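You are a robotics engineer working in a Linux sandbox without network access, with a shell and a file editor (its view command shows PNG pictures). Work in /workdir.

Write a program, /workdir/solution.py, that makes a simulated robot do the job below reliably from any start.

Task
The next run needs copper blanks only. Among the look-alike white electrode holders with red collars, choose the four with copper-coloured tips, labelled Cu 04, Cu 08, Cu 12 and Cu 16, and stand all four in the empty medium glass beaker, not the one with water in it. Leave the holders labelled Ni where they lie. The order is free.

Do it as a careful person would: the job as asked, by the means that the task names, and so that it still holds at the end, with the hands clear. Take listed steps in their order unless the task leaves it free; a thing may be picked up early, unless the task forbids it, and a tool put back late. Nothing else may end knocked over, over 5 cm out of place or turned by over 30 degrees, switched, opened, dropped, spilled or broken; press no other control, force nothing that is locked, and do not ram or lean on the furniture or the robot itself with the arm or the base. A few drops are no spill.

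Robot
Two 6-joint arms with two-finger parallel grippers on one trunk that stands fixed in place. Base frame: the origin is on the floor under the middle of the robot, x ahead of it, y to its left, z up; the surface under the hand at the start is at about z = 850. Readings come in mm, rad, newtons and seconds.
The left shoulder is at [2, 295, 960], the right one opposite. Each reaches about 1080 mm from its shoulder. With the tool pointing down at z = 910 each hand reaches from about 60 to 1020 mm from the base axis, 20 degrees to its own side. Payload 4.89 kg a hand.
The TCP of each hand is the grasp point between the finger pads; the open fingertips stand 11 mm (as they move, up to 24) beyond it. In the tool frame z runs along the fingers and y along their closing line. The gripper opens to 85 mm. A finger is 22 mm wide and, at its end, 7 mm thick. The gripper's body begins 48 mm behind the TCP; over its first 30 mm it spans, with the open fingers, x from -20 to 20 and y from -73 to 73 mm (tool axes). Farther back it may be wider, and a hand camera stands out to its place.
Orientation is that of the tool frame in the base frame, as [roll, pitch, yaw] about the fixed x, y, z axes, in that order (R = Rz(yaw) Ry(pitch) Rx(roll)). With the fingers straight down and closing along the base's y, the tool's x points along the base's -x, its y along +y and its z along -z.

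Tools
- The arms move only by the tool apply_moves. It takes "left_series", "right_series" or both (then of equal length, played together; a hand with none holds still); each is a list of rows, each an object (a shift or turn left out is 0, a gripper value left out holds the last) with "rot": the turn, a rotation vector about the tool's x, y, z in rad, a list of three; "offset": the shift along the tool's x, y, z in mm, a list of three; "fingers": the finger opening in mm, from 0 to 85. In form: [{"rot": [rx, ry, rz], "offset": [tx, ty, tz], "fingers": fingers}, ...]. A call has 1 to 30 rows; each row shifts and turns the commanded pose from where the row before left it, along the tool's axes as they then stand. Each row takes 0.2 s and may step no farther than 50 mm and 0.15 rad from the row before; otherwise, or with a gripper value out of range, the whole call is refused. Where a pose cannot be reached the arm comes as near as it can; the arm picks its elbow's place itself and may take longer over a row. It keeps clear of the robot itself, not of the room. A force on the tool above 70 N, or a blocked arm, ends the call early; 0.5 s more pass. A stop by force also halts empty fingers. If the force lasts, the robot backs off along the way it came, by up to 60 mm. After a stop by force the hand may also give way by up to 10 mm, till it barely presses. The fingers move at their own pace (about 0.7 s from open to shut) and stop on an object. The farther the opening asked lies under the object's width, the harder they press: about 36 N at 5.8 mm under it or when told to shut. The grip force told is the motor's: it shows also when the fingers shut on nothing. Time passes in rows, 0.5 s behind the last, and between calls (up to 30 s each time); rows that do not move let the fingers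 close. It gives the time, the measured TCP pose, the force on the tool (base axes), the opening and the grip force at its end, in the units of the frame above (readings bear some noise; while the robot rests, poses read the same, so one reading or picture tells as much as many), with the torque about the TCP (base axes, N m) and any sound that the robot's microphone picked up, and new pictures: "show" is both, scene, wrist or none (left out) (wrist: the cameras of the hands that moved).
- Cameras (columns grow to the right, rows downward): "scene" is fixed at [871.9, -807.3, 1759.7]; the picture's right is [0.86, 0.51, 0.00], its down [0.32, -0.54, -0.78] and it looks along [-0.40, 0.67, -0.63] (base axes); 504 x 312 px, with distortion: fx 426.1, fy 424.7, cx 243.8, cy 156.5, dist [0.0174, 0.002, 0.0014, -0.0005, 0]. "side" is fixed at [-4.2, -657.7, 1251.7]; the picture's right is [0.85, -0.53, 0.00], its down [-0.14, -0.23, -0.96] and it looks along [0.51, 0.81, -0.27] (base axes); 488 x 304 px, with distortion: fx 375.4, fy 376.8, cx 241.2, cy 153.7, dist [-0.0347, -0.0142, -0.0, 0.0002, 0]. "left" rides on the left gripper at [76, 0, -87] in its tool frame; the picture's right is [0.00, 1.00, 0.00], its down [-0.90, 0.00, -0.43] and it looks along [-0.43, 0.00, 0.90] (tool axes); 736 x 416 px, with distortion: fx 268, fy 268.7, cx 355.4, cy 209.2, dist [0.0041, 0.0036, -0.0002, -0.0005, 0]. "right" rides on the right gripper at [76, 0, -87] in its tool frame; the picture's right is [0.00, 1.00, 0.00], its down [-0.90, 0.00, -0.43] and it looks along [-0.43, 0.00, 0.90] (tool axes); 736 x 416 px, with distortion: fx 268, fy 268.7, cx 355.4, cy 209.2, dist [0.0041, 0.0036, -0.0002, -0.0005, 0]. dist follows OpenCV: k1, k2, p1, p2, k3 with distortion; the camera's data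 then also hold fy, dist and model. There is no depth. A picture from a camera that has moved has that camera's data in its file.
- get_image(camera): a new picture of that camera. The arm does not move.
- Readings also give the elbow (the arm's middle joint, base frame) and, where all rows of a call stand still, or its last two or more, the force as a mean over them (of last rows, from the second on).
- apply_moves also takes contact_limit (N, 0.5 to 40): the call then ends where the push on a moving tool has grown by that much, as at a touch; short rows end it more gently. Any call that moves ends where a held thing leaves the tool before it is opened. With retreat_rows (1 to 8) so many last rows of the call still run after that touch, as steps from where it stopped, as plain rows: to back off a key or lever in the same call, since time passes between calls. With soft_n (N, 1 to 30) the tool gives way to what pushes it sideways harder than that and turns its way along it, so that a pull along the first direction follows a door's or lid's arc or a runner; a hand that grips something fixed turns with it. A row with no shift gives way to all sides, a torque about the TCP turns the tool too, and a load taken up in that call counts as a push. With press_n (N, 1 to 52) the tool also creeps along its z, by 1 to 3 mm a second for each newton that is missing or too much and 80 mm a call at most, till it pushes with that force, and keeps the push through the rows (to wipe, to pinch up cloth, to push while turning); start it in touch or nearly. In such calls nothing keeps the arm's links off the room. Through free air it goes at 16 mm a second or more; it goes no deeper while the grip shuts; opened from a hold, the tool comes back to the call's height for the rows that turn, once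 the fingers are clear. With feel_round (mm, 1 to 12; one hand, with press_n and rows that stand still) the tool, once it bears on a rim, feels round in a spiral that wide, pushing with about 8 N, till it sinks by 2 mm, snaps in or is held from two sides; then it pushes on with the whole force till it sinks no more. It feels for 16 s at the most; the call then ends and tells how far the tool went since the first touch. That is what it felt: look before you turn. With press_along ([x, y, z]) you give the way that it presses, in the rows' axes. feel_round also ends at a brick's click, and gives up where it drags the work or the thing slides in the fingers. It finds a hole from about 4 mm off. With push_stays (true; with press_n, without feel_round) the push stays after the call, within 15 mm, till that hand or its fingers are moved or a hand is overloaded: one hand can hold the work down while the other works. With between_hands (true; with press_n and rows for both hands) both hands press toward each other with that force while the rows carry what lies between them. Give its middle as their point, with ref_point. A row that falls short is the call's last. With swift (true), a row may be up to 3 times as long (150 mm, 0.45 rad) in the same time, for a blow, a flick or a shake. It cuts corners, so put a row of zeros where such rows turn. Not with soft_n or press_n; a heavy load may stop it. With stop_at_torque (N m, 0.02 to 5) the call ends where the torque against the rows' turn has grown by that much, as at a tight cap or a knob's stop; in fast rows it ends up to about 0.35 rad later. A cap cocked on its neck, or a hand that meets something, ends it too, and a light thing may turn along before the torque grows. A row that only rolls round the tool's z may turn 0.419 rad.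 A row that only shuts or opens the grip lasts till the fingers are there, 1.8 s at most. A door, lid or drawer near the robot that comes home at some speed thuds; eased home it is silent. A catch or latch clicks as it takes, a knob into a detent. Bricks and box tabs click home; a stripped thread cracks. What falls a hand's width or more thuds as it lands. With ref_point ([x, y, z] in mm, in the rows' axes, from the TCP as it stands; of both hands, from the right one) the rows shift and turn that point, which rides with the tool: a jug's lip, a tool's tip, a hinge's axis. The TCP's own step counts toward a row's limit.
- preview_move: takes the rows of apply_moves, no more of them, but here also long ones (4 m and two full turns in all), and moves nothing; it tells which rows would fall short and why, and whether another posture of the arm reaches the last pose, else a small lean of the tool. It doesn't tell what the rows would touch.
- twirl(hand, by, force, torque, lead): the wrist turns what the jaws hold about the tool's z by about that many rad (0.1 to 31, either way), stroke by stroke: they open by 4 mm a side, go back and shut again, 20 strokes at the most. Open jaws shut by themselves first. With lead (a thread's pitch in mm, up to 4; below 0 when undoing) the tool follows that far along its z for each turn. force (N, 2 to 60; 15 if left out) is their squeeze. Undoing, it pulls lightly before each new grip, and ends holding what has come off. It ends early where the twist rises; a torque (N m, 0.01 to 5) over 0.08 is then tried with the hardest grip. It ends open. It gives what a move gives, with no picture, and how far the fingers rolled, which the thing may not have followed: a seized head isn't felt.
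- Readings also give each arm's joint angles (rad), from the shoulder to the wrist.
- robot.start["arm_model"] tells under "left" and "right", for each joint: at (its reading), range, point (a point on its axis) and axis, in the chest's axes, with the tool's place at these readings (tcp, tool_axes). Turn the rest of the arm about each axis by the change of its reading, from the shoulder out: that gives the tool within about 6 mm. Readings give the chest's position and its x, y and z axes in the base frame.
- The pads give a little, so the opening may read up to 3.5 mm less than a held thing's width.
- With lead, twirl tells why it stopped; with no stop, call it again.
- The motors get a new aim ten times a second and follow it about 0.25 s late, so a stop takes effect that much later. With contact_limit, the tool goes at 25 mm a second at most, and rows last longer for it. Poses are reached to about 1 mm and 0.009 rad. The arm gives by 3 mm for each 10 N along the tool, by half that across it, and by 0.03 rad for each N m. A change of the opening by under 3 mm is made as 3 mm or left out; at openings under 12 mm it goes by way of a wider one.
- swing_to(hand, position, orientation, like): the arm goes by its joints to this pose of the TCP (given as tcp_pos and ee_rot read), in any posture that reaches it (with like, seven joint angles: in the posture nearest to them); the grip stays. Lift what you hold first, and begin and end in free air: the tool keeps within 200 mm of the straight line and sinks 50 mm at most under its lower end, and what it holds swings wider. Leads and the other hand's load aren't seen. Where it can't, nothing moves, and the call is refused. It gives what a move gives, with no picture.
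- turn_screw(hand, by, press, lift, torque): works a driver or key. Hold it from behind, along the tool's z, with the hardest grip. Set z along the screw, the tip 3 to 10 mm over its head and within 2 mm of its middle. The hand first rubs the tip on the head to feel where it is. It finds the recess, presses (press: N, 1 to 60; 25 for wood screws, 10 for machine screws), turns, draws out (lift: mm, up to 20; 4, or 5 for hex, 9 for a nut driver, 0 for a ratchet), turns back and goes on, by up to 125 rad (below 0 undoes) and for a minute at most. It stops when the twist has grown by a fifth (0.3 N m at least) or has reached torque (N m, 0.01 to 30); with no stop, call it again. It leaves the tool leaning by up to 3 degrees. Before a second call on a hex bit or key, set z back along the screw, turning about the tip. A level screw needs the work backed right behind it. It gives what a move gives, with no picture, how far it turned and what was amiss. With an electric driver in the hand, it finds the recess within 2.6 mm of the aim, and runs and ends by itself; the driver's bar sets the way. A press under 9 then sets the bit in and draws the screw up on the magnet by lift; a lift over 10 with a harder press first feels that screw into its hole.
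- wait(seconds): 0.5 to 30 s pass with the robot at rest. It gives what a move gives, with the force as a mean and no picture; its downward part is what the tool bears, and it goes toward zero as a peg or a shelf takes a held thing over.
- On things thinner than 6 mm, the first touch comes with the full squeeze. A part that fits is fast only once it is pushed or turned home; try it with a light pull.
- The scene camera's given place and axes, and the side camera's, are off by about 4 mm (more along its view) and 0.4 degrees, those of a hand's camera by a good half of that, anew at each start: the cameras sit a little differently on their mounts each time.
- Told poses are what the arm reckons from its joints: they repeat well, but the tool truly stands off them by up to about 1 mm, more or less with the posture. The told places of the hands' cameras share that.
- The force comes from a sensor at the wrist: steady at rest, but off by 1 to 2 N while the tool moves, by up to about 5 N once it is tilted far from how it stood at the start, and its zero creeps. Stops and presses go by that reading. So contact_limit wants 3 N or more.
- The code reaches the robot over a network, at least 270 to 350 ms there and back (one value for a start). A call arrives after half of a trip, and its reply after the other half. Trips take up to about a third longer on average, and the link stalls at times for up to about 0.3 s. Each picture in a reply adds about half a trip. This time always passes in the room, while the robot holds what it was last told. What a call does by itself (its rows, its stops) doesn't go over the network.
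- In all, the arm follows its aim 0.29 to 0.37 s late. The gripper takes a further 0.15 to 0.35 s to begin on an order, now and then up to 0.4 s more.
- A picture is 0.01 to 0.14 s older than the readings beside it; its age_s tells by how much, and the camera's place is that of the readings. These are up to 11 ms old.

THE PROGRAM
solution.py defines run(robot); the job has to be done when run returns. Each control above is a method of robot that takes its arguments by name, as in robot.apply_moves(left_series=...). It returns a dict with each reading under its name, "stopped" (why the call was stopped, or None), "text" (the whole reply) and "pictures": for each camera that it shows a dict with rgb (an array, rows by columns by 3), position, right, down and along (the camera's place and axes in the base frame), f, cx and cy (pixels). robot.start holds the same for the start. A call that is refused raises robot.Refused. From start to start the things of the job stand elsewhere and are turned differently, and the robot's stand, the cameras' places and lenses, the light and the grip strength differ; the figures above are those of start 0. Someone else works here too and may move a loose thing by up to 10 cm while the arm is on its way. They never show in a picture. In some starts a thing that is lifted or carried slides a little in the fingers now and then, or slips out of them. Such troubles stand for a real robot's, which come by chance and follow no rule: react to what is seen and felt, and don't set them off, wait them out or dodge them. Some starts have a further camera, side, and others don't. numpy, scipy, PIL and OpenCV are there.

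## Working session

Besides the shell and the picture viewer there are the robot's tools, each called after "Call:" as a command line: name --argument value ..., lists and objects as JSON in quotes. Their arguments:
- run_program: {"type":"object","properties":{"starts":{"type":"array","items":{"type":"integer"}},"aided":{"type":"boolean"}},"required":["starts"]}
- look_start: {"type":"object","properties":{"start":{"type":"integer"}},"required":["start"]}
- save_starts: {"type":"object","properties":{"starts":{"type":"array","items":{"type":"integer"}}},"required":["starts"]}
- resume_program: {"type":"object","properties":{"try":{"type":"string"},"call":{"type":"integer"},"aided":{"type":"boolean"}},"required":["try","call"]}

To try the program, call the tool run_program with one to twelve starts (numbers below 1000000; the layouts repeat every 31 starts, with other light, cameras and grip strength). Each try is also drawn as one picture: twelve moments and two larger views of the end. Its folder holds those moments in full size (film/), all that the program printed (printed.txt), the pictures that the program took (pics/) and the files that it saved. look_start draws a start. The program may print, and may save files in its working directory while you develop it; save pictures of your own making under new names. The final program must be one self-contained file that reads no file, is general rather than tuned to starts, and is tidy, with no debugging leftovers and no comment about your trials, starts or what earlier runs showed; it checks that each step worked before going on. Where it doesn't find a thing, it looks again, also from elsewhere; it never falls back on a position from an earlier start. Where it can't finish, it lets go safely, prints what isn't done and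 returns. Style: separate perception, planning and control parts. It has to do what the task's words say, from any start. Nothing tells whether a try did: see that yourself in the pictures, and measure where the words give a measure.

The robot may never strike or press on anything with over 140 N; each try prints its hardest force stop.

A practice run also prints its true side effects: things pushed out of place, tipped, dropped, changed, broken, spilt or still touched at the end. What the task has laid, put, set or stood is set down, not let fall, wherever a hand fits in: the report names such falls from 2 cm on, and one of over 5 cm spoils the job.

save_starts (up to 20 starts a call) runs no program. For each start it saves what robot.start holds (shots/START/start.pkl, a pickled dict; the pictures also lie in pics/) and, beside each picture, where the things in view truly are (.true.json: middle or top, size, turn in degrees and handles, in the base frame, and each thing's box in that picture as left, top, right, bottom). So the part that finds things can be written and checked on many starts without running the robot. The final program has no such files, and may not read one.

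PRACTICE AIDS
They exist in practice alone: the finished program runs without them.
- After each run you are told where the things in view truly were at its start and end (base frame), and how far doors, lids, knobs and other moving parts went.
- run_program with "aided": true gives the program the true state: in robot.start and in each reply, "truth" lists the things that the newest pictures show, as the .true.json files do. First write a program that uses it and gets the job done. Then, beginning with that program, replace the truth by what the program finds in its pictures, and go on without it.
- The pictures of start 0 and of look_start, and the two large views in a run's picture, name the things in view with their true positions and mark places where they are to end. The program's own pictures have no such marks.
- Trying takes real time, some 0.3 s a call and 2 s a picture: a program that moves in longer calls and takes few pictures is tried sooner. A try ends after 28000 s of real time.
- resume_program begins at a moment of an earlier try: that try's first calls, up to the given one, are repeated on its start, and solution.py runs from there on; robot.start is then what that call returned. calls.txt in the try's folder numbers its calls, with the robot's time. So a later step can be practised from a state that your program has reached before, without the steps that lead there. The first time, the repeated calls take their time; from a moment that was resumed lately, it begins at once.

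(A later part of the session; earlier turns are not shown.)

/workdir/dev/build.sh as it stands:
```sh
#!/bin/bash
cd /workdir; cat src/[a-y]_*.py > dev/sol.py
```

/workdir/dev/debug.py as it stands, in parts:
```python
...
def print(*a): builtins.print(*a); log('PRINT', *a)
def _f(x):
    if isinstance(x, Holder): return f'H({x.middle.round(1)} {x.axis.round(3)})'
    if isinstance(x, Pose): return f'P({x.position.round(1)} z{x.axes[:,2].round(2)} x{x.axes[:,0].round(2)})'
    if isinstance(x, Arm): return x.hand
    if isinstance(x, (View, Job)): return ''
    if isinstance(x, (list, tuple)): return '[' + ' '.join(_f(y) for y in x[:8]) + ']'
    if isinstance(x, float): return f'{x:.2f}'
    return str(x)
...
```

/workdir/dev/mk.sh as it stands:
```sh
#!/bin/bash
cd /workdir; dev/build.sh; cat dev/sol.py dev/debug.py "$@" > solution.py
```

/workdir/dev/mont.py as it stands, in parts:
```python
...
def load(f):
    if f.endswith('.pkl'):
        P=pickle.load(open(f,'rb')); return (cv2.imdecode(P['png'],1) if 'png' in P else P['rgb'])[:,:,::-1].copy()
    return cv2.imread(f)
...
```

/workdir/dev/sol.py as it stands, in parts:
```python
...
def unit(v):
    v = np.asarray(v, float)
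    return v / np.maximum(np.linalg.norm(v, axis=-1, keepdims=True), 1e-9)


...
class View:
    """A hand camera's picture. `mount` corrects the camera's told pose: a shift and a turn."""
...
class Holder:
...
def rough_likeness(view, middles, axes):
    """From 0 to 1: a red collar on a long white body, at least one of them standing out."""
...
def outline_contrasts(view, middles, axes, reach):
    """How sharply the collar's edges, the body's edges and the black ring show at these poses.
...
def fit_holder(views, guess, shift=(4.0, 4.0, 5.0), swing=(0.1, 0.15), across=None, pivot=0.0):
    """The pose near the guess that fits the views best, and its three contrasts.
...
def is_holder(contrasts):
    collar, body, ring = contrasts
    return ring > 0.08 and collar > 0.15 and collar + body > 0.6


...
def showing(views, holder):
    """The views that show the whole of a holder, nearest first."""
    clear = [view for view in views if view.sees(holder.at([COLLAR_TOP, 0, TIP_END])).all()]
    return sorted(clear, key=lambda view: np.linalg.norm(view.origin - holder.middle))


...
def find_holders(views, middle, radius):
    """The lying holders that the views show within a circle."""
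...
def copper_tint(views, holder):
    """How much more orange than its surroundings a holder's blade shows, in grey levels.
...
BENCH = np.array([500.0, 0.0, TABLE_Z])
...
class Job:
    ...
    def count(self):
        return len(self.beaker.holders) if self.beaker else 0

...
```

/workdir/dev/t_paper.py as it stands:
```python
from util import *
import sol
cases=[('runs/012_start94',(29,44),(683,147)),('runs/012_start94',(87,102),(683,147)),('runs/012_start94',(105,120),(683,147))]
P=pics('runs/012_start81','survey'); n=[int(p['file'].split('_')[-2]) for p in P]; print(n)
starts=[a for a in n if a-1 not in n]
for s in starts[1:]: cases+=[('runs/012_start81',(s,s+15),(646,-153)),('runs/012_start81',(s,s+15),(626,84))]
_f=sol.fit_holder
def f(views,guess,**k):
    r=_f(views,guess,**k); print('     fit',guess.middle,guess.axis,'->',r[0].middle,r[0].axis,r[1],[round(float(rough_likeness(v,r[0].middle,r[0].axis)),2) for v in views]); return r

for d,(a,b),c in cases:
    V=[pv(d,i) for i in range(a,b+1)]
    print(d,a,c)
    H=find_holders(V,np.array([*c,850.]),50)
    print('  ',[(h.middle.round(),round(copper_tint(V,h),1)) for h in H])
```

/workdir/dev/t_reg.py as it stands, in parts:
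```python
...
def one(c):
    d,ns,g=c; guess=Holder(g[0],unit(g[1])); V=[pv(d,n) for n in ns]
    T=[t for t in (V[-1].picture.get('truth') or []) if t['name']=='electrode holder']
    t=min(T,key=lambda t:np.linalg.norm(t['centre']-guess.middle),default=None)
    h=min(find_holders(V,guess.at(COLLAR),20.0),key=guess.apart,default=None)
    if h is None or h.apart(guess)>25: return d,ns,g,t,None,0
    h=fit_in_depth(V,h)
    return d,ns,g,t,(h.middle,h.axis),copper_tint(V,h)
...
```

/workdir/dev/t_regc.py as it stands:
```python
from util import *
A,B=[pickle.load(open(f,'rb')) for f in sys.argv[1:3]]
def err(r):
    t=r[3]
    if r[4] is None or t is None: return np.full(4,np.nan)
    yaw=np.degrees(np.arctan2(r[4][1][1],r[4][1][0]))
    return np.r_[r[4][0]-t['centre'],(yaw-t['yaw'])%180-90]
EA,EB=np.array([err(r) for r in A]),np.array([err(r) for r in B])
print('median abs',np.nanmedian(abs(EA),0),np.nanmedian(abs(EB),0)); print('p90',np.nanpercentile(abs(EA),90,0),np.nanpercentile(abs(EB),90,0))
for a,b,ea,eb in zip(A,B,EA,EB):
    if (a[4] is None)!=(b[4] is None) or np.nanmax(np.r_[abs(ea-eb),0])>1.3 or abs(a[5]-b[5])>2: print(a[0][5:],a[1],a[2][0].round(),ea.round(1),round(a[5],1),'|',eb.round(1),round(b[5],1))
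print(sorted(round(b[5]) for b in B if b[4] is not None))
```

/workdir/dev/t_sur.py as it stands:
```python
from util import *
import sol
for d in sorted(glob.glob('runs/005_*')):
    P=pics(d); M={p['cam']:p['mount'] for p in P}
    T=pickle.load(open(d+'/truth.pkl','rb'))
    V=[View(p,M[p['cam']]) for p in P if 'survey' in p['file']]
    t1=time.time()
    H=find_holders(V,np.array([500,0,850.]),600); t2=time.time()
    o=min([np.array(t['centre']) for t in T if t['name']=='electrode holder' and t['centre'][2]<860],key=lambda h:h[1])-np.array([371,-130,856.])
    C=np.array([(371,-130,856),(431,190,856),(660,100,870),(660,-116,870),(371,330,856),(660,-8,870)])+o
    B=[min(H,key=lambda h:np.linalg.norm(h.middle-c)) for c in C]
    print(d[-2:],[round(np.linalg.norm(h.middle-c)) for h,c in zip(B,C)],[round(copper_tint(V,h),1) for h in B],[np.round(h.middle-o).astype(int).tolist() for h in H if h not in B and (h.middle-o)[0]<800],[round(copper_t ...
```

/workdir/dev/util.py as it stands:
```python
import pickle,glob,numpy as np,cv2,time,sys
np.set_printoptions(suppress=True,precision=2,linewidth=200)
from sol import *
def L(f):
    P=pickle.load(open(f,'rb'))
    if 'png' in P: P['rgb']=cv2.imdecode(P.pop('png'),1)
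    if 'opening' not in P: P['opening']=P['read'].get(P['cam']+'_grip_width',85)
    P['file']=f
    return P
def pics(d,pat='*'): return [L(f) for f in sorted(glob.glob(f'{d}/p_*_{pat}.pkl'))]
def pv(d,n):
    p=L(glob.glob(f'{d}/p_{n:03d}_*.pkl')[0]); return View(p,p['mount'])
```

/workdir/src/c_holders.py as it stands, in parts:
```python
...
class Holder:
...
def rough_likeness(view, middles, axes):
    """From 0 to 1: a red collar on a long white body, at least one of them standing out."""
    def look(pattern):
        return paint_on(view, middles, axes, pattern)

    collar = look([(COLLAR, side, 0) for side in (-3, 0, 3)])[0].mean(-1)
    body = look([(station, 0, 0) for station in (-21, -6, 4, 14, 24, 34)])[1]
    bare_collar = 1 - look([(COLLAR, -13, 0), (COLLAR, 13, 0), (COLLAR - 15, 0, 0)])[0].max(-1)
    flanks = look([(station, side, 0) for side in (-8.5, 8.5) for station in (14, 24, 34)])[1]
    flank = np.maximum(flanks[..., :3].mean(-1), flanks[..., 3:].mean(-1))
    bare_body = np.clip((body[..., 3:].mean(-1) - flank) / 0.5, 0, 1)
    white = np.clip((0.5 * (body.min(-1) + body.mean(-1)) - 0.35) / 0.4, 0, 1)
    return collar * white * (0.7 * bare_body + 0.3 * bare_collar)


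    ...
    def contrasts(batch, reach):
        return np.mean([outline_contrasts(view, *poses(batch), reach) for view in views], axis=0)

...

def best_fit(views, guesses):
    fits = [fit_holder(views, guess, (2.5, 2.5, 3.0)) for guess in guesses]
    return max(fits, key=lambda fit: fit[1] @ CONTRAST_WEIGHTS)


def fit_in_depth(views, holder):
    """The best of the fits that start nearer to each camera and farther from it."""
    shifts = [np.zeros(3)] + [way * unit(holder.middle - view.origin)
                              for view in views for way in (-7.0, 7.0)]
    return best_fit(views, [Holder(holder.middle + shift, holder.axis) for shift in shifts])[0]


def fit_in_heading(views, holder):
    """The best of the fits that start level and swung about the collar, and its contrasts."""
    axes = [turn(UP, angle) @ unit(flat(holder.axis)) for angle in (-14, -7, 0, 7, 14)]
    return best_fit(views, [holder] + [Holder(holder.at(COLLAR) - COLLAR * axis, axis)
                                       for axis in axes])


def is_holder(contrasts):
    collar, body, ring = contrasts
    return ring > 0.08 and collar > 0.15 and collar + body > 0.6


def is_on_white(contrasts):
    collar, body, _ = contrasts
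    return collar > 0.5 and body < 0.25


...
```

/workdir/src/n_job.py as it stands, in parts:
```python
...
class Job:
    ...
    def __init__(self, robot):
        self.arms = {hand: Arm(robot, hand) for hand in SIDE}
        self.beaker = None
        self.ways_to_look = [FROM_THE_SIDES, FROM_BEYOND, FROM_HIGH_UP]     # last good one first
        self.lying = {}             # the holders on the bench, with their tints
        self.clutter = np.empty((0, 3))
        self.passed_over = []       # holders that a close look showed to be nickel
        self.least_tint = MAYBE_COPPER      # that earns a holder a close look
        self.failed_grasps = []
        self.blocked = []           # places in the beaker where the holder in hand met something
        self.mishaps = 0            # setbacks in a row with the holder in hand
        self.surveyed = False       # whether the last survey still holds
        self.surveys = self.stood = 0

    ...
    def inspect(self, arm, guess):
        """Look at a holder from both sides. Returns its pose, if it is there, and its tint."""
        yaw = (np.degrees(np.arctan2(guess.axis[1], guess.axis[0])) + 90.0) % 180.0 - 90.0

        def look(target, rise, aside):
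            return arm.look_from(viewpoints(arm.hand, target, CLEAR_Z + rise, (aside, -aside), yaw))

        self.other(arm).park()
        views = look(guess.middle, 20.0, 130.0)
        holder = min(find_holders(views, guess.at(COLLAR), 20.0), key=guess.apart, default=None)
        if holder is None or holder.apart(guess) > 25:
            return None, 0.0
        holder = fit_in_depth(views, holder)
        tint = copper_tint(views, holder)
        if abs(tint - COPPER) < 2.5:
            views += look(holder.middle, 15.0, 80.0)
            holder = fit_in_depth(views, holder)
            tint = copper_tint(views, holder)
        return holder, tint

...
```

View /workdir/view/m107.png

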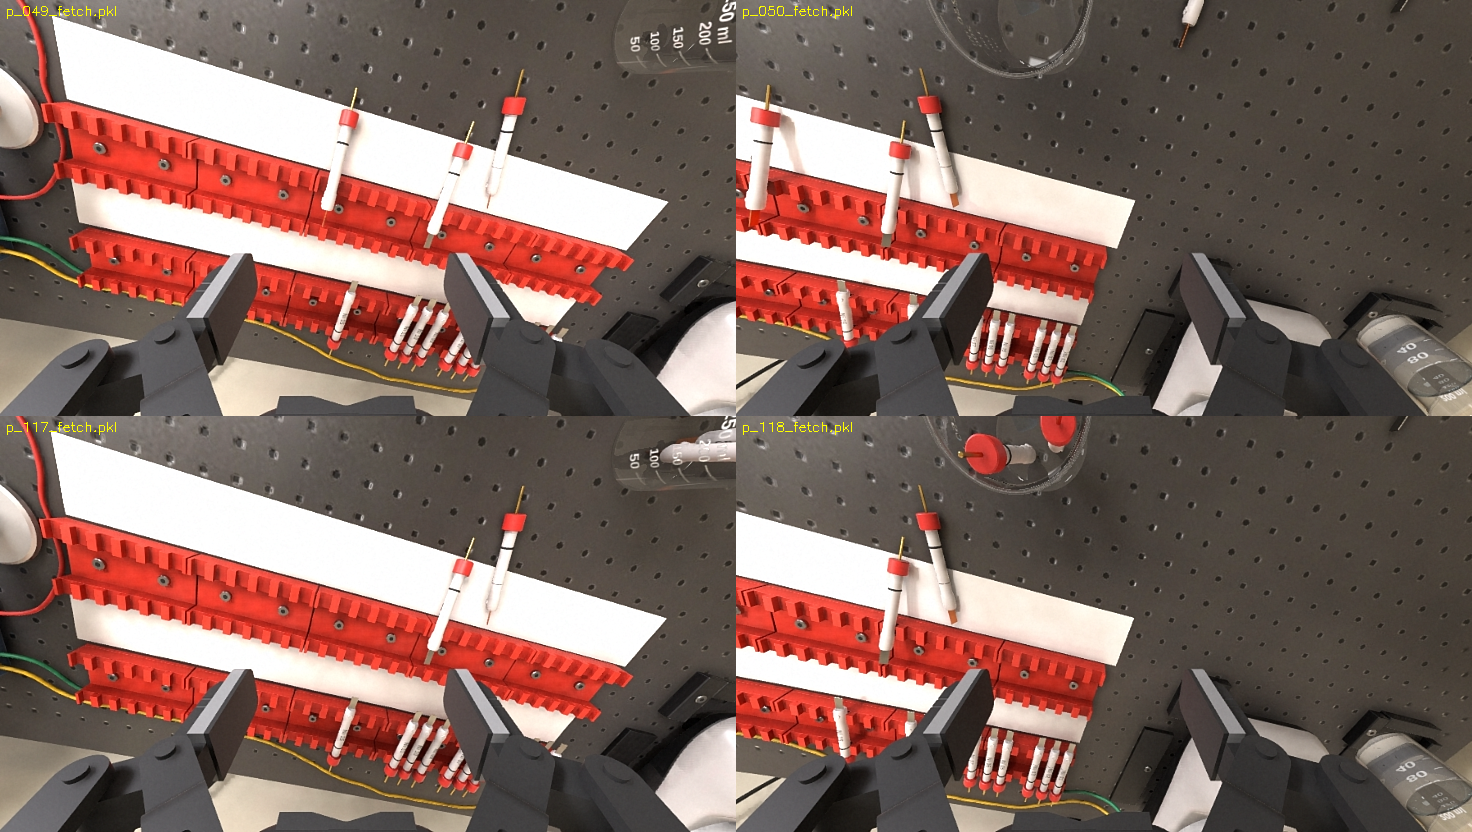

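```bash
cd /workdir; python3 - <<'E'
def sub(f,*pairs):
    s=open(f).read()
    for a,b in pairs:
        assert s.count(a)==1,(f,a,s.count(a)); s=s.replace(a,b)
    open(f,'w').write(s)
sub('src/c_holders.py',
('''"""From 0 to 1: a red collar on a long white body, at least one of them standing out."""''','''"""About 0 to 1: a red collar on a long white body, and how many parts stand out."""'''),
('''    white = np.clip((0.5 * (body.min(-1)''','''    tip = look([(52, side, 0) for side in (0, -8, 8)])[1]
    bare_tip = np.clip((tip[..., 1:].min(-1) - tip[..., 0]) / 0.4, 0, 1)
    white = np.clip((0.5 * (body.min(-1)'''),
("(0.7 * bare_body + 0.3 * bare_collar)","(0.7 * bare_body + 0.45 * bare_collar + 0.2 * bare_tip)"))
E
dev/build.sh; export OMP_NUM_THREADS=1 OPENBLAS_NUM_THREADS=1; python3 dev/t_107.py | grep fit; python3 dev/t_paper.py | tail -n +2; python3 dev/t_reg.py dev/reg_new.pkl; sed -i 's/^def err/B=B if len(sys.argv)>3 else B[:len(A)]\ndef err/' dev/t_regc.py; python3 dev/t_regc.py dev/reg_old.pkl dev/reg_new.pkl; python3 - <<'E'
import pickle,numpy as np
B=pickle.load(open('dev/reg_new.pkl','rb'))
print([(b[0][5:],b[1],b[2][0].round().tolist()) for b in B if b[4] is None])
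print([(b[0][-3:],round(b[5]),round(float(np.linalg.norm(b[4][0]-b[3]['centre'])),1)) for b in B[117:] if b[4] is not None])
E
```

```text
     fit [611.09 -33.14 856.98] [ 0.97  0.26 -0.03] -> [614.38 -31.7  855.66] [ 0.96  0.27 -0.04] [0.99 0.35 0.65]
     fit [612.73 -43.86 876.98] [ 0.97  0.26 -0.03] -> [614.33 -31.72 855.75] [ 0.96  0.27 -0.04] [0.98 0.36 0.65]
     fit [606.97 -22.55 876.98] [ 0.97  0.26 -0.03] -> [607.76 -23.23 873.54] [ 0.96  0.16 -0.23] [0.33 0.21 0.37]
     fit [611.34 -32.75 856.98] [ 0.97  0.26 -0.03] -> [614.45 -31.76 855.57] [ 0.96  0.26 -0.04] [0.99 0.34 0.79]
     fit [613.22 -43.72 876.98] [ 0.97  0.26 -0.03] -> [615.28 -35.79 863.3 ] [0.97 0.15 0.17] [0.9  0.1  0.65]
     fit [615.28 -35.79 863.3 ] [0.97 0.15 0.17] -> [614.43 -31.72 855.71] [ 0.96  0.26 -0.04] [0.99 0.35 0.79]
     fit [616.01 -44.   857.43] [ 1.  -0.1  0. ] -> [614.78 -33.01 858.33] [0.97 0.23 0.04] [0.97 0.18 0.81]
     fit [616.15 -39.85 857.43] [1.   0.03 0.  ] -> [614.44 -31.8  855.56] [ 0.96  0.26 -0.05] [0.99 0.34 0.79]
     fit [615.78 -35.72 857.43] [0.99 0.15 0.  ] -> [614.47 -31.79 855.53] [ 0.96  0.26 -0.04] [0.99 0.34 0.78]
     fit [614.92 -31.66 857.43] [0.96 0.27 0.  ] -> [614.44 -31.73 855.66] [ 0.96  0.26 -0.04] [0.99 0.35 0.78]
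     fit [613.56 -27.73 857.43] [0.92 0.38 0.  ] -> [614.45 -31.73 855.65] [ 0.96  0.27 -0.04] [0.99 0.35 0.78]
     fit [610.38 -24.6  867.95] [ 0.95  0.08 -0.3 ] -> [609.35 -25.64 868.49] [ 0.96  0.17 -0.21] [0.34 0.21 0.33]
     fit [611.23 -32.56 856.98] [ 0.97  0.26 -0.03] -> [614.2  -31.67 856.13] [ 0.96  0.27 -0.05] [0.99 0.39 0.79]
     fit [613.45 -39.01 867.95] [ 0.87  0.4  -0.3 ] -> [614.17 -31.62 856.26] [ 0.96  0.27 -0.04] [0.99 0.4  0.79]
     fit [607.09 -21.84 876.98] [ 0.97  0.26 -0.03] -> [614.18 -31.61 856.26] [ 0.96  0.27 -0.04] [0.99 0.4  0.79]
runs/012_start94 29 (683, 147)
   [(array([675., 147., 854.]), 0.0), (array([689., 149., 859.]), -0.1)]
runs/012_start94 87 (683, 147)
   [(array([685., 148., 853.]), 14.4)]
runs/012_start94 105 (683, 147)
   [(array([676., 147., 854.]), 0.0)]
runs/012_start81 29 (646, -153)
   [(array([ 647., -153.,  855.]), 14.0)]
runs/012_start81 29 (626, 84)
   [(array([624.,  84., 854.]), 11.5)]
runs/012_start81 97 (646, -153)
   [(array([ 642., -150.,  860.]), 19.8)]
runs/012_start81 97 (626, 84)
   []
157
median abs [0.71 0.74 0.67 0.25] [0.71 0.72 0.71 0.24]
p90 [2.35 1.59 1.76 2.64] [2.4  1.66 1.53 2.36]
011_start63 [72, 73] [679.  29. 856.] [0.5 1.  1.7 2. ] 18.1 | [0.5 1.2 2.5 2.7] 15.4
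011_start63 [141, 142] [889. 181. 870.] [ 0.6  2.  -2.9  0. ] 0.0 | [  0.1 -15.8  -2.   -0.5] 0.0
012_start81 [89, 90] [837. 162. 870.] [nan nan nan nan] 0 | [  7.7  -9.3 -18.7  -0.4] 0.0
012_start81 [91, 92] [836. 144. 872.] [-2.5 -1.9  0.6 -0.9] 0.0 | [nan nan nan nan] 0
012_start81 [135, 136] [838.  92. 870.] [  7.8   5.9 -19.   -0.2] 0.0 | [  6.3   4.9 -16.3  -1.7] 0.0
012_start81 [137, 138] [837.  73. 871.] [nan nan nan nan] 0 | [  6.    4.9 -16.2  -3.2] 0.0
012_start81 [141, 142] [836. 180. 872.] [-2.6 -1.9  0.2  0. ] 0.0 | [-2.8 15.3  0.6  0.2] 0.0
012_start81 [143, 144] [835. 144. 874.] [-2.8 -1.7  0.8 -0.9] 0.0 | [nan nan nan nan] 0
012_start81 [159, 160] [ 639. -149.  854.] [-1.5 -0.7  0.3 -3.8] 22.0 | [ 0.6 -0.9 -1.2 -0.4] 25.1
012_start94 [127, 128] [889. 164. 870.] [-1.6  0.2 -2.   0.2] 0.0 | [ -3.6 -18.6   1.2  -0.6] 0.0
012_start94 [129, 130] [888. -68. 869.] [ 0.9 -0.3 -1.1 -0.5] 0.0 | [-0.7 -1.   1.5 -0.5] 0.0
012_start94 [140, 141] [676. 147. 854.] [-4.  -1.5  2.  -3.1] 0.0 | [-1.3 -0.6 -1.1  1.6] 25.7
012_start94 [160, 161] [881. 146. 875.] [-2.  -0.3 -0.4 -0.8] 0.0 | [-2.9 -0.5  1.  -0.7] 0.0
012_start94 [162, 163] [678. 147. 851.] [-3.  -1.2  4.3 -1. ] -0.0 | [-1.4 -0.1 -0.9  1.4] 27.0
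012_start94 [182, 183] [679. 147. 851.] [-3.1 -1.8  4.3 -1.1] -0.1 | [-1.5 -0.7 -0.7  1.6] 27.4
[0, 0, 0, 0, 0, 0, 0, 0, 0, 0, 0, 0, 0, 0, 0, 0, 0, 0, 0, 0, 1, 2, 11, 12, 12, 12, 13, 13, 13, 14, 14, 14, 14, 14, 14, 14, 14, 14, 14, 14, 15, 15, 15, 15, 15, 15, 15, 15, 15, 15, 15, 15, 15, 15, 16, 16, 16, 16, 16, 16, 16, 16, 16, 16, 16, 16, 16, 16, 16, 17, 17, 17, 17, 17, 17, 17, 17, 17, 18, 18, 18, 18, 18, 18, 18, 18, 18, 18, 18, 18, 19, 20, 20, 21, 21, 22, 22, 25, 26, 27, 27, 28, 33, 35, 36, 41, 41]
[('011_start63', [143, 144], [883.0, 146.0, 875.0]), ('012_start81', [87, 88], [837.0, -69.0, 872.0]), ('012_start81', [91, 92], [836.0, 144.0, 872.0]), ('012_start81', [139, 140], [837.0, 109.0, 871.0]), ('012_start81', [143, 144], [835.0, 144.0, 874.0]), ('012_start81', [151, 152], [864.0, 103.0, 833.0]), ('012_start81', [157, 158], [862.0, 164.0, 836.0]), ('012_start94', [131], [889.0, 40.0, 867.0]), ('012_start94', [134], [888.0, 3.0, 869.0]), ('012_start94', [137], [887.0, 20.0, 870.0]), ('013_start107', [97, 98], [839.0, -119.0, 870.0])]
[('106', 18, 0.7), ('106', 15, 0.9), ('106', 16, 0.3), ('106', 33, 1.4), ('106', 16, 1.8), ('106', 16, 1.1), ('107', 12, 1.9), ('107', 17, 1.5), ('107', 29, 1.4), ('107', 18, 1.1), ('107', 20, 1.5), ('107', 13, 0.7), ('107', 3, 1.6), ('107', 0, 21.1), ('107', 29, 1.5), ('107', 32, 1.0), ('107', 0, 16.7), ('107', 30, 1.8), ('t81', 16, 1.3), ('t81', 17, 1.3), ('t81', 23, 1.6), ('t81', 16, 1.6), ('t81', 15, 1.4), ('t81', 14, 1.6), ('t94', 16, 1.2), ('t94', 14, 1.2), ('t94', 20, 1.8), ('t94', 15, 1.9), ('t94', 14, 0.7), ('t94', 12, 1.3), ('t98', 14, 1.1), ('t98', 20, 0.6), ('t98', 49, 1.3), ('t98', 15, 1.4), ('t98', 20, 1.3), ('t98', 17, 2.2), ('t98', 40, 0.8), ('t98', 29, 2.2), ('t98', 47, 2.4)]
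```

```bash
cd /workdir; OMP_NUM_THREADS=1 OPENBLAS_NUM_THREADS=1 python3 dev/t_sur.py
```

```text
40 [1, 2, 4, 1, 2, 3] [9.5, 11.3, 10.9, 10.2, 0.0, 4.3] [] [3.4, 1.1, 5.2, 4.4, 0.7, 3.4, 2.7, 0.8, 3.0, 2.8] 51.1
41 [3, 2, 3, 3, 2, 5] [12.0, 10.6, 8.8, 12.6, 0.0, 0.8] [] [2.4, 1.2, 3.6, 1.2, 3.8, 0.3, 1.0, 0.2, 0.6, 0.6] 85.5
42 [1, 2, 4, 2, 2, 5] [9.1, 10.9, 9.0, 11.9, 0.0, 0.8] [] [0.9, 1.1, 2.3, 1.0, 1.6, 2.1, 0.2, 1.2, 3.4, 0.6] 49.7
43 [1, 1, 4, 2, 1, 2] [12.7, 10.7, 11.3, 13.6, 0.0, 2.8] [] [3.7, 4.3, 1.1, 4.1, 1.7, 5.3, 3.2, 0.6, 0.8, 2.4] 63.8
44 [0, 1, 1, 3, 2, 1] [11.0, 11.2, 9.9, 9.3, 0.0, 3.9] [] [1.6, 1.9, 2.5, 4.1, 1.8, 1.6, 0.6, 0.2, 3.2, 1.4, 2.2] 46.4
45 [1, 0, 1, 2, 1, 2] [10.8, 8.4, 12.5, 11.8, 0.0, 4.3] [] [2.6, 2.6, 3.3, 0.0, 3.3, 2.6, 2.8, 0.6, 1.9, 3.4] 42.9
46 [1, 1, 2, 2, 1, 7] [11.7, 11.9, 10.7, 11.0, 0.0, 1.3] [[775, 134, 861], [774, 53, 862], [775, 152, 862]] [1.2, 2.9, 2.6, 8.0, 5.7, 3.6] 60.0
48 [1, 2, 2, 3, 2, 3] [8.1, 11.4, 9.6, 11.9, 0.0, 4.9] [] [1.7, 3.1, 2.2, 0.4, 3.2, 4.0, 3.1, 3.5, 3.9, 0.3] 51.0
```

```bash
cd /workdir; cat > dev/t_con.py <<'E'
from util import *
import sol
from multiprocessing import Pool
cv2.setNumThreads(1)
def close():
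    B=pickle.load(open('dev/reg_new.pkl','rb')); R=[]
    for d,ns,g,t,h,tint in B:
        if h is None or tint<7: continue
        V=[pv(d,n) for n in ns]; R.append(np.r_[np.mean([outline_contrasts(v,h[0],h[1],2.0) for v in V],0),np.mean([rough_likeness(v,h[0],h[1]) for v in V])])
    R=np.array(R); print('close Cu, lowest\n',np.sort(R,0)[:6].T)
def sur(d):
    P=pics(d); M={p['cam']:p['mount'] for p in P}
    V=[View(p,M[p['cam']]) for p in P if 'survey' in p['file']]
    log=[]; _f=fit_holder
    def f(views,guess,*a,**k):
        r=_f(views,guess,*a,**k)
        log.append((bool(a),r[0].middle,r[0].axis,r[1],np.mean([rough_likeness(v,guess.middle,guess.axis) for v in views]))); return r
    sol.fit_holder=f; t=time.time(); H=find_holders(V,BENCH,600)
    return d,time.time()-t,log,[(h.middle,h.axis,np.mean([outline_contrasts(v,h.middle,h.axis,2.0) for v in showing(V,h)[:4]],0),copper_tint(V,h)) for h in H]
if __name__=='__main__':
    close()
    with Pool(2) as p:
        for d,t,log,H in p.map(sur,['runs/005_start46','runs/005_start41']):
            print(d,round(t),'fits',sum(not l[0] for l in log),'heading fits',sum(l[0] for l in log))
            for h in H: print('  ',h[0].round(),h[1].round(1),h[2],round(h[3],1))
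            print([tuple(l[1].round().astype(int)[:2].tolist()) for l in log if not l[0] and not is_holder(l[3])])
E
OMP_NUM_THREADS=1 OPENBLAS_NUM_THREADS=1 python3 dev/t_con.py
```

```text
close Cu, lowest
 [[0.82 0.84 0.84 0.86 0.87 0.88]
 [0.17 0.21 0.22 0.24 0.25 0.26]
 [0.36 0.37 0.38 0.39 0.4  0.4 ]
 [0.45 0.52 0.58 0.61 0.65 0.65]]
runs/005_start46 62 fits 128 heading fits 60
   [421. 331. 856.] [ 1.   0.  -0.1] [0.91 0.59 0.51] 0.0
   [ 422. -131.  856.] [ 1.  -0.  -0.1] [0.85 0.64 0.47] 11.7
   [713.  -8. 864.] [ 1.  -0.   0.3] [0.78 0.71 0.17] 1.3
   [481. 191. 855.] [ 1.  -0.  -0.1] [0.88 0.62 0.48] 11.9
   [709. 101. 869.] [ 0.9 -0.   0.3] [0.82 0.71 0.33] 10.7
   [ 711. -116.  868.] [ 1.  -0.   0.3] [0.86 0.65 0.35] 11.0
   [878. 164. 877.] [-1.  0. -0.] [0.24 0.71 0.22] 1.2
   [887. 181. 869.] [-1. -0.  0.] [0.36 0.73 0.21] 2.9
   [886. 146. 870.] [-1.  0. -0.] [0.36 0.74 0.25] 2.6
   [825. 134. 861.] [-0.8 -0.6  0.2] [0.4  0.25 0.1 ] 8.0
   [824.  53. 862.] [-0.8  0.6  0.2] [0.41 0.17 0.06] 5.7
   [825. 152. 862.] [-0.8 -0.6  0.2] [0.43 0.27 0.11] 3.6
[(815, 158), (815, 174), (808, 147), (815, 173), (818, 122), (818, 97), (826, -1), (806, 160), (826, 21), (817, 79), (822, 87), (814, 51), (822, 40), (813, 24), (814, 39), (810, 122), (807, 135), (825, 17), (812, 93), (819, 21), (818, 0), (750, -8), (827, 113), (808, 181), (822, -70), (823, 96), (824, -65), (820, 70), (817, -69), (812, 93), (742, 101), (819, -70), (814, 74), (840, 172), (814, 3), (812, 177), (814, 74), (866, 93), (812, 180), (826, 112), (828, 131), (812, 113), (815, 132), (819, 60), (869, -68), (821, -10), (830, 42), (816, 6), (807, 78), (828, 60), (814, 79), (676, -41), (811, 6), (739, -9), (808, 34), (823, 53), (911, 147), (818, 53), (694, 23), (698, -36), (872, 3), (743, -118), (820, -9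), (807, 51), (850, 139), (825, -19), (819, 70), (817, -58), (809, -10), (827, 71), (833, 10), (825, -1), (800, -174), (821, 70), (824, -19), (803, -179), (810, -56), (820, 26), (796, 129), (838, 52), (799, -194), (821, 61), (827, 104), (835, 24), (809, 75), (815, -9), (813, -337), (870, -68), (823, 50), (673, 26), (743, -118), (833, 114), (688, -84), (789, -185), (751, -120), (694, 70), (820, 43), (750, 102), (808, 121), (820, -81), (808, -123), (803, -141), (706, -39), (808, -106), (807, -210)]
runs/005_start41 85 fits 224 heading fits 42
   [ 373. -131.  853.] [ 1. -0. -0.] [0.89 0.61 0.43] 12.0
   [432. 192. 856.] [ 1. -0. -0.] [0.9  0.62 0.44] 10.6
   [372. 331. 856.] [ 1.   0.  -0.1] [0.92 0.66 0.48] 0.0
   [842. -68. 866.] [-1.  0. -0.] [0.48 0.73 0.21] 2.4
   [ 661. -116.  867.] [ 1.  -0.   0.3] [0.78 0.69 0.3 ] 12.6
   [661. 102. 868.] [ 1.  -0.   0.3] [0.82 0.72 0.42] 8.8
   [662.  -7. 866.] [ 1.  -0.   0.3] [0.73 0.61 0.3 ] 0.8
   [850.   4. 857.] [-1.   0.  -0.1] [0.33 0.8  0.17] 1.2
   [839. 166. 868.] [-1. -0.  0.] [0.31 0.69 0.24] 3.6
   [832. 148. 875.] [-1.  0. -0.] [0.19 0.4  0.11] 1.2
   [839. 183. 869.] [-1.  0.  0.] [0.33 0.71 0.23] 3.8
   [848.  41. 859.] [-1.   0.  -0.1] [0.35 0.78 0.16] 0.3
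   [846.  22. 861.] [-1.  -0.  -0.1] [0.25 0.75 0.15] 1.0
   [836. 111. 871.] [-1. -0. -0.] [0.35 0.71 0.22] 0.2
   [838.  95. 869.] [-1. -0. -0.] [0.25 0.71 0.21] 0.6
   [839.  75. 868.] [-1.  0. -0.] [0.34 0.67 0.17] 0.6
[(826, 168), (842, 75), (750, 139), (774, 26), (768, 124), (768, -6), (766, 138), (768, 51), (774, 114), (767, 41), (759, 40), (774, 19), (770, 19), (773, 96), (770, 26), (774, 0), (768, 64), (843, 75), (768, 82), (781, 41), (770, 64), (767, 124), (767, 98), (759, 149), (770, 4), (773, -70), (755, 159), (770, -58), (776, -65), (768, -57), (767, 161), (772, 96), (769, -82), (769, 80), (760, -69), (774, 150), (748, -343), (769, -7), (522, -559), (767, 52), (480, -514), (546, -573), (519, -595), (755, 174), (477, -516), (768, -69), (559, -580), (771, 185), (477, -609), (819, 41), (750, -343), (490, -531), (757, 77), (546, -569), (763, -344), (482, -528), (480, -487), (764, 123), (766, 55), (489, -540), (777, 56), (480, -537), (707, -120), (480, -510), (759, -335), (770, 62), (771, 53), (775, 83), (767, 62), (781, 75), (477, -510), (773, 6), (818, 21), (765, 62), (548, -435), (498, -543), (771, 44), (558, -577), (761, -340), (520, -594), (770, 181), (768, 144), (776, 133), (481, -538), (791, 62), (703, -8), (774, -340), (747, -330), (472, -545), (768, -57), (559, -415), (783, 53), (774, -9), (486, -478), (770, -269), (765, 9), (518, -535), (551, -433), (781, 7), (767, -301), (804, 166), (494, -541), (554, -447), (778, -328), (558, -411), (479, -488), (743, -330), (790, -10), (517, -539), (782, 35), (426, -552), (480, -506), (308, -145), (508, -503), (481, -528), (774, 63), (766, -10), (427, -534), (488, -506), (434, -486), (472, -529), (694, 100), (481, -550), (422, -497), (772, 129), (558, -445), (776, -71), (555, -461), (431, -543), (494, -609), (444, -586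), (758, 33), (309, -113), (758, 175), (766, -82), (779, 107), (771, -18), (769, 0), (564, -400), (479, -500), (490, -509), (529, -574), (439, -550), (553, -417), (305, -127), (430, -510), (428, -515), (771, -56), (730, 166), (465, -521), (560, -435), (559, -463), (836, 38), (623, -325), (760, 108), (770, 54), (526, -561), (516, -583), (475, -596), (453, -597), (560, -489), (693, 103), (482, -492), (428, -466), (436, -572), (559, -407), (469, -604), (648, -88), (465, -565), (480, -524), (425, -484), (568, -415), (764, 189), (488, -501), (456, -596), (320, -159), (650, -329), (625, -77), (570, -480), (476, -481), (647, -373), (833, 4), (429, -369), (441, -575), (692, -118), (426, -536), (564, -500), (486, -472)]
```

```bash
cd /workdir; cat > dev/sub.py <<'E'
def sub(f,*pairs):
    s=open(f).read()
    for a,b in pairs:
        assert s.count(a)==1,(f,a,s.count(a)); s=s.replace(a,b)
    open(f,'w').write(s)
E
PYTHONPATH=dev python3 - <<'E'
from sub import sub
sub('src/c_holders.py',
("(0.7 * bare_body + 0.45 * bare_collar + 0.2 * bare_tip)","(0.7 * bare_body + bare_collar * (0.4 + 0.15 * bare_tip))"),
('''    return ring > 0.08 and collar > 0.15 and collar + body > 0.6
''','''    return ring > 0.08 and collar > 0.15 and collar + body + ring > 0.88


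def is_surely_holder(contrasts):
    """The stricter test for a close look."""
    collar, body, ring = contrasts
    return ring > 0.2 and collar > 0.25 and collar + body + ring > 1.2
'''),
('''    collar, body, _ = contrasts
    return collar > 0.5 and body < 0.25''','''    collar, body, ring = contrasts
    return ring > 0.04 and collar > 0.5 and body < 0.25'''),
("for shift in shifts])[0]","for shift in shifts])"),
('''start level and swung about the collar, and its contrasts."""''','''start level and swung about the collar."""'''),
('''def best_fit(views, guesses):
''','''def best_fit(views, guesses):
    """The pose near any of the guesses that fits the views best, and its three contrasts."""
'''))
sub('src/n_job.py',
('''        holder = fit_in_depth(views, holder)
        tint = copper_tint(views, holder)
        if abs''','''        holder, contrasts = fit_in_depth(views, holder)
        tint = copper_tint(views, holder)
        if abs'''),
('''            holder = fit_in_depth(views, holder)
            tint = copper_tint(views, holder)
        return holder, tint
''','''            holder, contrasts = fit_in_depth(views, holder)
            tint = copper_tint(views, holder)
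        return holder, tint if is_surely_holder(contrasts) else 0.0
'''),
("# holders that a close look showed to be nickel","# holders that a close look showed not to be copper"))
sub('dev/t_reg.py',("h=fit_in_depth(V,h)","h,c=fit_in_depth(V,h)"),(",copper_tint(V,h)",",copper_tint(V,h)*is_surely_holder(c)"))
E
dev/build.sh; export OMP_NUM_THREADS=1 OPENBLAS_NUM_THREADS=1; python3 dev/t_reg.py dev/reg_new2.pkl; python3 dev/t_regc.py dev/reg_new.pkl dev/reg_new2.pkl
```

```text
157
median abs [0.63 0.65 0.87 0.25] [0.61 0.64 0.86 0.25]
p90 [1.83 1.5  1.56 2.96] [1.71 1.35 1.52 2.49]
011_start63 [141, 142] [889. 181. 870.] [  0.1 -15.8  -2.   -0.5] 0.0 | [-0.2  1.5 -1.4 -0.2] 0.0
012_start81 [89, 90] [837. 162. 870.] [  7.7  -9.3 -18.7  -0.4] 0.0 | [nan nan nan nan] 0
012_start81 [135, 136] [838.  92. 870.] [  6.3   4.9 -16.3  -1.7] 0.0 | [-2.8 -1.3  0.3 -0.5] 0.0
012_start81 [137, 138] [837.  73. 871.] [  6.    4.9 -16.2  -3.2] 0.0 | [nan nan nan nan] 0
012_start81 [141, 142] [836. 180. 872.] [-2.8 15.3  0.6  0.2] 0.0 | [-2.8 -1.8  0.6  0.2] 0.0
012_start81 [143, 144] [835. 144. 874.] [nan nan nan nan] 0 | [-3.  -1.7  1.1 -0.7] 0.0
012_start94 [127, 128] [889. 164. 870.] [ -3.6 -18.6   1.2  -0.6] 0.0 | [-3.3 -0.4  0.7 -0.2] 0.0
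013_start107 [139, 140] [839. -47. 868.] [-0.  16.7  0.6  0.2] 0.0 | [-0.  -0.7  0.5 -0.5] 0.0
[0, 0, 0, 0, 0, 0, 0, 0, 0, 0, 0, 0, 0, 0, 0, 0, 0, 0, 0, 0, 0, 1, 2, 3, 11, 12, 12, 12, 12, 12, 13, 13, 13, 13, 13, 14, 14, 14, 14, 14, 14, 14, 14, 14, 14, 14, 14, 14, 14, 15, 15, 15, 15, 15, 15, 15, 15, 15, 15, 15, 15, 15, 15, 15, 15, 15, 15, 16, 16, 16, 16, 16, 16, 16, 16, 16, 16, 16, 16, 16, 16, 16, 16, 16, 16, 16, 16, 16, 17, 17, 17, 17, 17, 17, 17, 17, 17, 17, 17, 18, 18, 18, 18, 18, 18, 18, 18, 18, 18, 18, 18, 18, 18, 18, 19, 20, 20, 20, 20, 20, 20, 21, 21, 22, 22, 23, 25, 26, 27, 27, 28, 29, 29, 29, 30, 32, 33, 33, 35, 36, 40, 41, 41, 47, 49]
```

```bash
cd /workdir; export OMP_NUM_THREADS=1 OPENBLAS_NUM_THREADS=1; cat > dev/t_pick.py <<'E'
# contrasts in the last look before the grasp
from util import *
import re
R=[]
for d in sorted(glob.glob('runs/01[0-3]_*')):
    h=None; n=None
    for l in open(d+'/log.txt'):
        if l.startswith('FETCH'): h=None
        if ('fit_in_depth' in l or 'find_holders' in l) and 'H(' in l:
            m=re.findall(r'\[([-\d. ]+)\]',l); h=Holder(np.array(m[0].split(),float),unit(np.array(m[1].split(),float)))
        if l.startswith('   pic') and h and float(l.split()[-1].strip(']') or l.split()[-2])<960:
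            v=pv(d,int(l.split()[1])); R.append(fit_holder([v],h,(2.5,2.5,0.7),(0.04,0.01))[1]); h=None
R=np.array(R); print(len(R),np.sort(np.c_[R,R.sum(1)],0)[:5].T)
E
(python3 dev/t_paper.py | tail -n +2; python3 dev/t_pick.py) > /tmp/a.txt 2>&1 & python3 dev/t_sur.py; wait; cat /tmp/a.txt
```

```text
40 [1, 2, 4, 1, 2, 3] [9.5, 11.3, 10.9, 10.2, 0.0, 4.3] [] [3.4, 1.1, 0.7, 5.0, 3.6, 2.7, 2.6, 2.2, 0.8, 4.3] 36.4
41 [3, 2, 3, 3, 2, 5] [12.0, 10.6, 8.8, 12.6, 0.0, 0.8] [] [2.4, 1.2, 3.8, 0.8, 0.2, 0.6, 1.1, 1.0, 3.3, 0.3] 46.8
42 [1, 2, 4, 2, 2, 5] [9.1, 10.9, 9.0, 11.9, 0.0, 0.8] [] [1.0, 1.1, 1.6, 0.2, 1.7, 3.4, 1.7, 2.3, 0.7, 1.3] 38.3
43 [1, 1, 4, 2, 1, 2] [12.7, 10.7, 11.3, 13.6, 0.0, 2.8] [] [3.7, 4.3, 1.7, 1.1, 3.2, 0.6, 4.1, 2.6, 2.6, 5.5] 43.9
44 [0, 1, 1, 3, 2, 1] [11.0, 11.2, 9.9, 9.3, 0.0, 3.9] [] [1.6, 1.9, 1.2, 2.5, 0.6, 1.2, 2.5, 2.1, 4.2, 3.2] 35.7
45 [1, 0, 1, 2, 1, 2] [10.8, 8.4, 12.5, 11.8, 0.0, 4.3] [] [2.7, 2.6, 3.5, 3.3, 0.1, 2.8, 1.9, 2.4, 3.9, 0.9] 32.3
46 [1, 1, 2, 2, 1, 7] [11.7, 11.9, 9.7, 11.0, 0.0, 1.3] [] [3.5, 2.2, 2.5] 38.5
48 [1, 2, 2, 3, 2, 3] [8.1, 11.4, 9.6, 11.9, 0.0, 4.9] [] [1.7, 3.5, 2.2, 0.4, 3.2, 3.1, 4.0, 3.4, 0.1] 37.5
runs/012_start94 29 (683, 147)
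   [(array([675., 147., 854.]), 0.0)]
runs/012_start94 87 (683, 147)
   [(array([685., 148., 853.]), 14.4)]
runs/012_start94 105 (683, 147)
   [(array([676., 147., 854.]), 0.0)]
runs/012_start81 29 (646, -153)
   [(array([ 647., -153.,  855.]), 13.8)]
runs/012_start81 29 (626, 84)
   [(array([624.,  84., 854.]), 11.5)]
runs/012_start81 97 (646, -153)
   [(array([ 642., -150.,  860.]), 19.8)]
runs/012_start81 97 (626, 84)
   []
102 [[0.75 0.75 0.77 0.91 0.91]
 [0.11 0.12 0.24 0.25 0.32]
 [0.48 0.48 0.48 0.5  0.5 ]
 [1.48 1.54 1.75 1.81 1.82]]
```

```bash
cd /workdir; dev/mk.sh dev/x3.py; cat > dev/lint.py <<'E'
import ast,re,sys
s=open(sys.argv[1]).read(); t=ast.parse(s); names=set()
for n in ast.walk(t):
    if isinstance(n,(ast.FunctionDef,ast.ClassDef)): names.add(n.name)
    elif isinstance(n,ast.Name) and isinstance(n.ctx,ast.Store): names.add(n.id)
    elif isinstance(n,ast.alias): names.add(n.asname or n.name)
    elif isinstance(n,ast.arg): names.add(n.arg)
print('unused',[n for n in names if len(re.findall(r'\b'+n+r'\b',s))<2])
for f in ast.walk(t):
    if isinstance(f,ast.FunctionDef):
        st={n.id for n in ast.walk(f) if isinstance(n,ast.Name) and isinstance(n.ctx,ast.Store)}|{a.arg for a in f.args.args}
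        ld={n.id for n in ast.walk(f) if isinstance(n,ast.Name) and isinstance(n.ctx,ast.Load)}
        if st-ld-{'_','self'}: print(f.name,st-ld)
import builtins
print('undefined',{n.id for n in ast.walk(t) if isinstance(n,ast.Name)}-names-set(dir(builtins)))
print('long',[i+1 for i,l in enumerate(s.split('\n')) if len(l)>100],len(s.split('\n')))
E
python3 dev/lint.py dev/sol.py
```

```text
unused ['run']
undefined {'refusal', 'setback'}
long [] 1495
```

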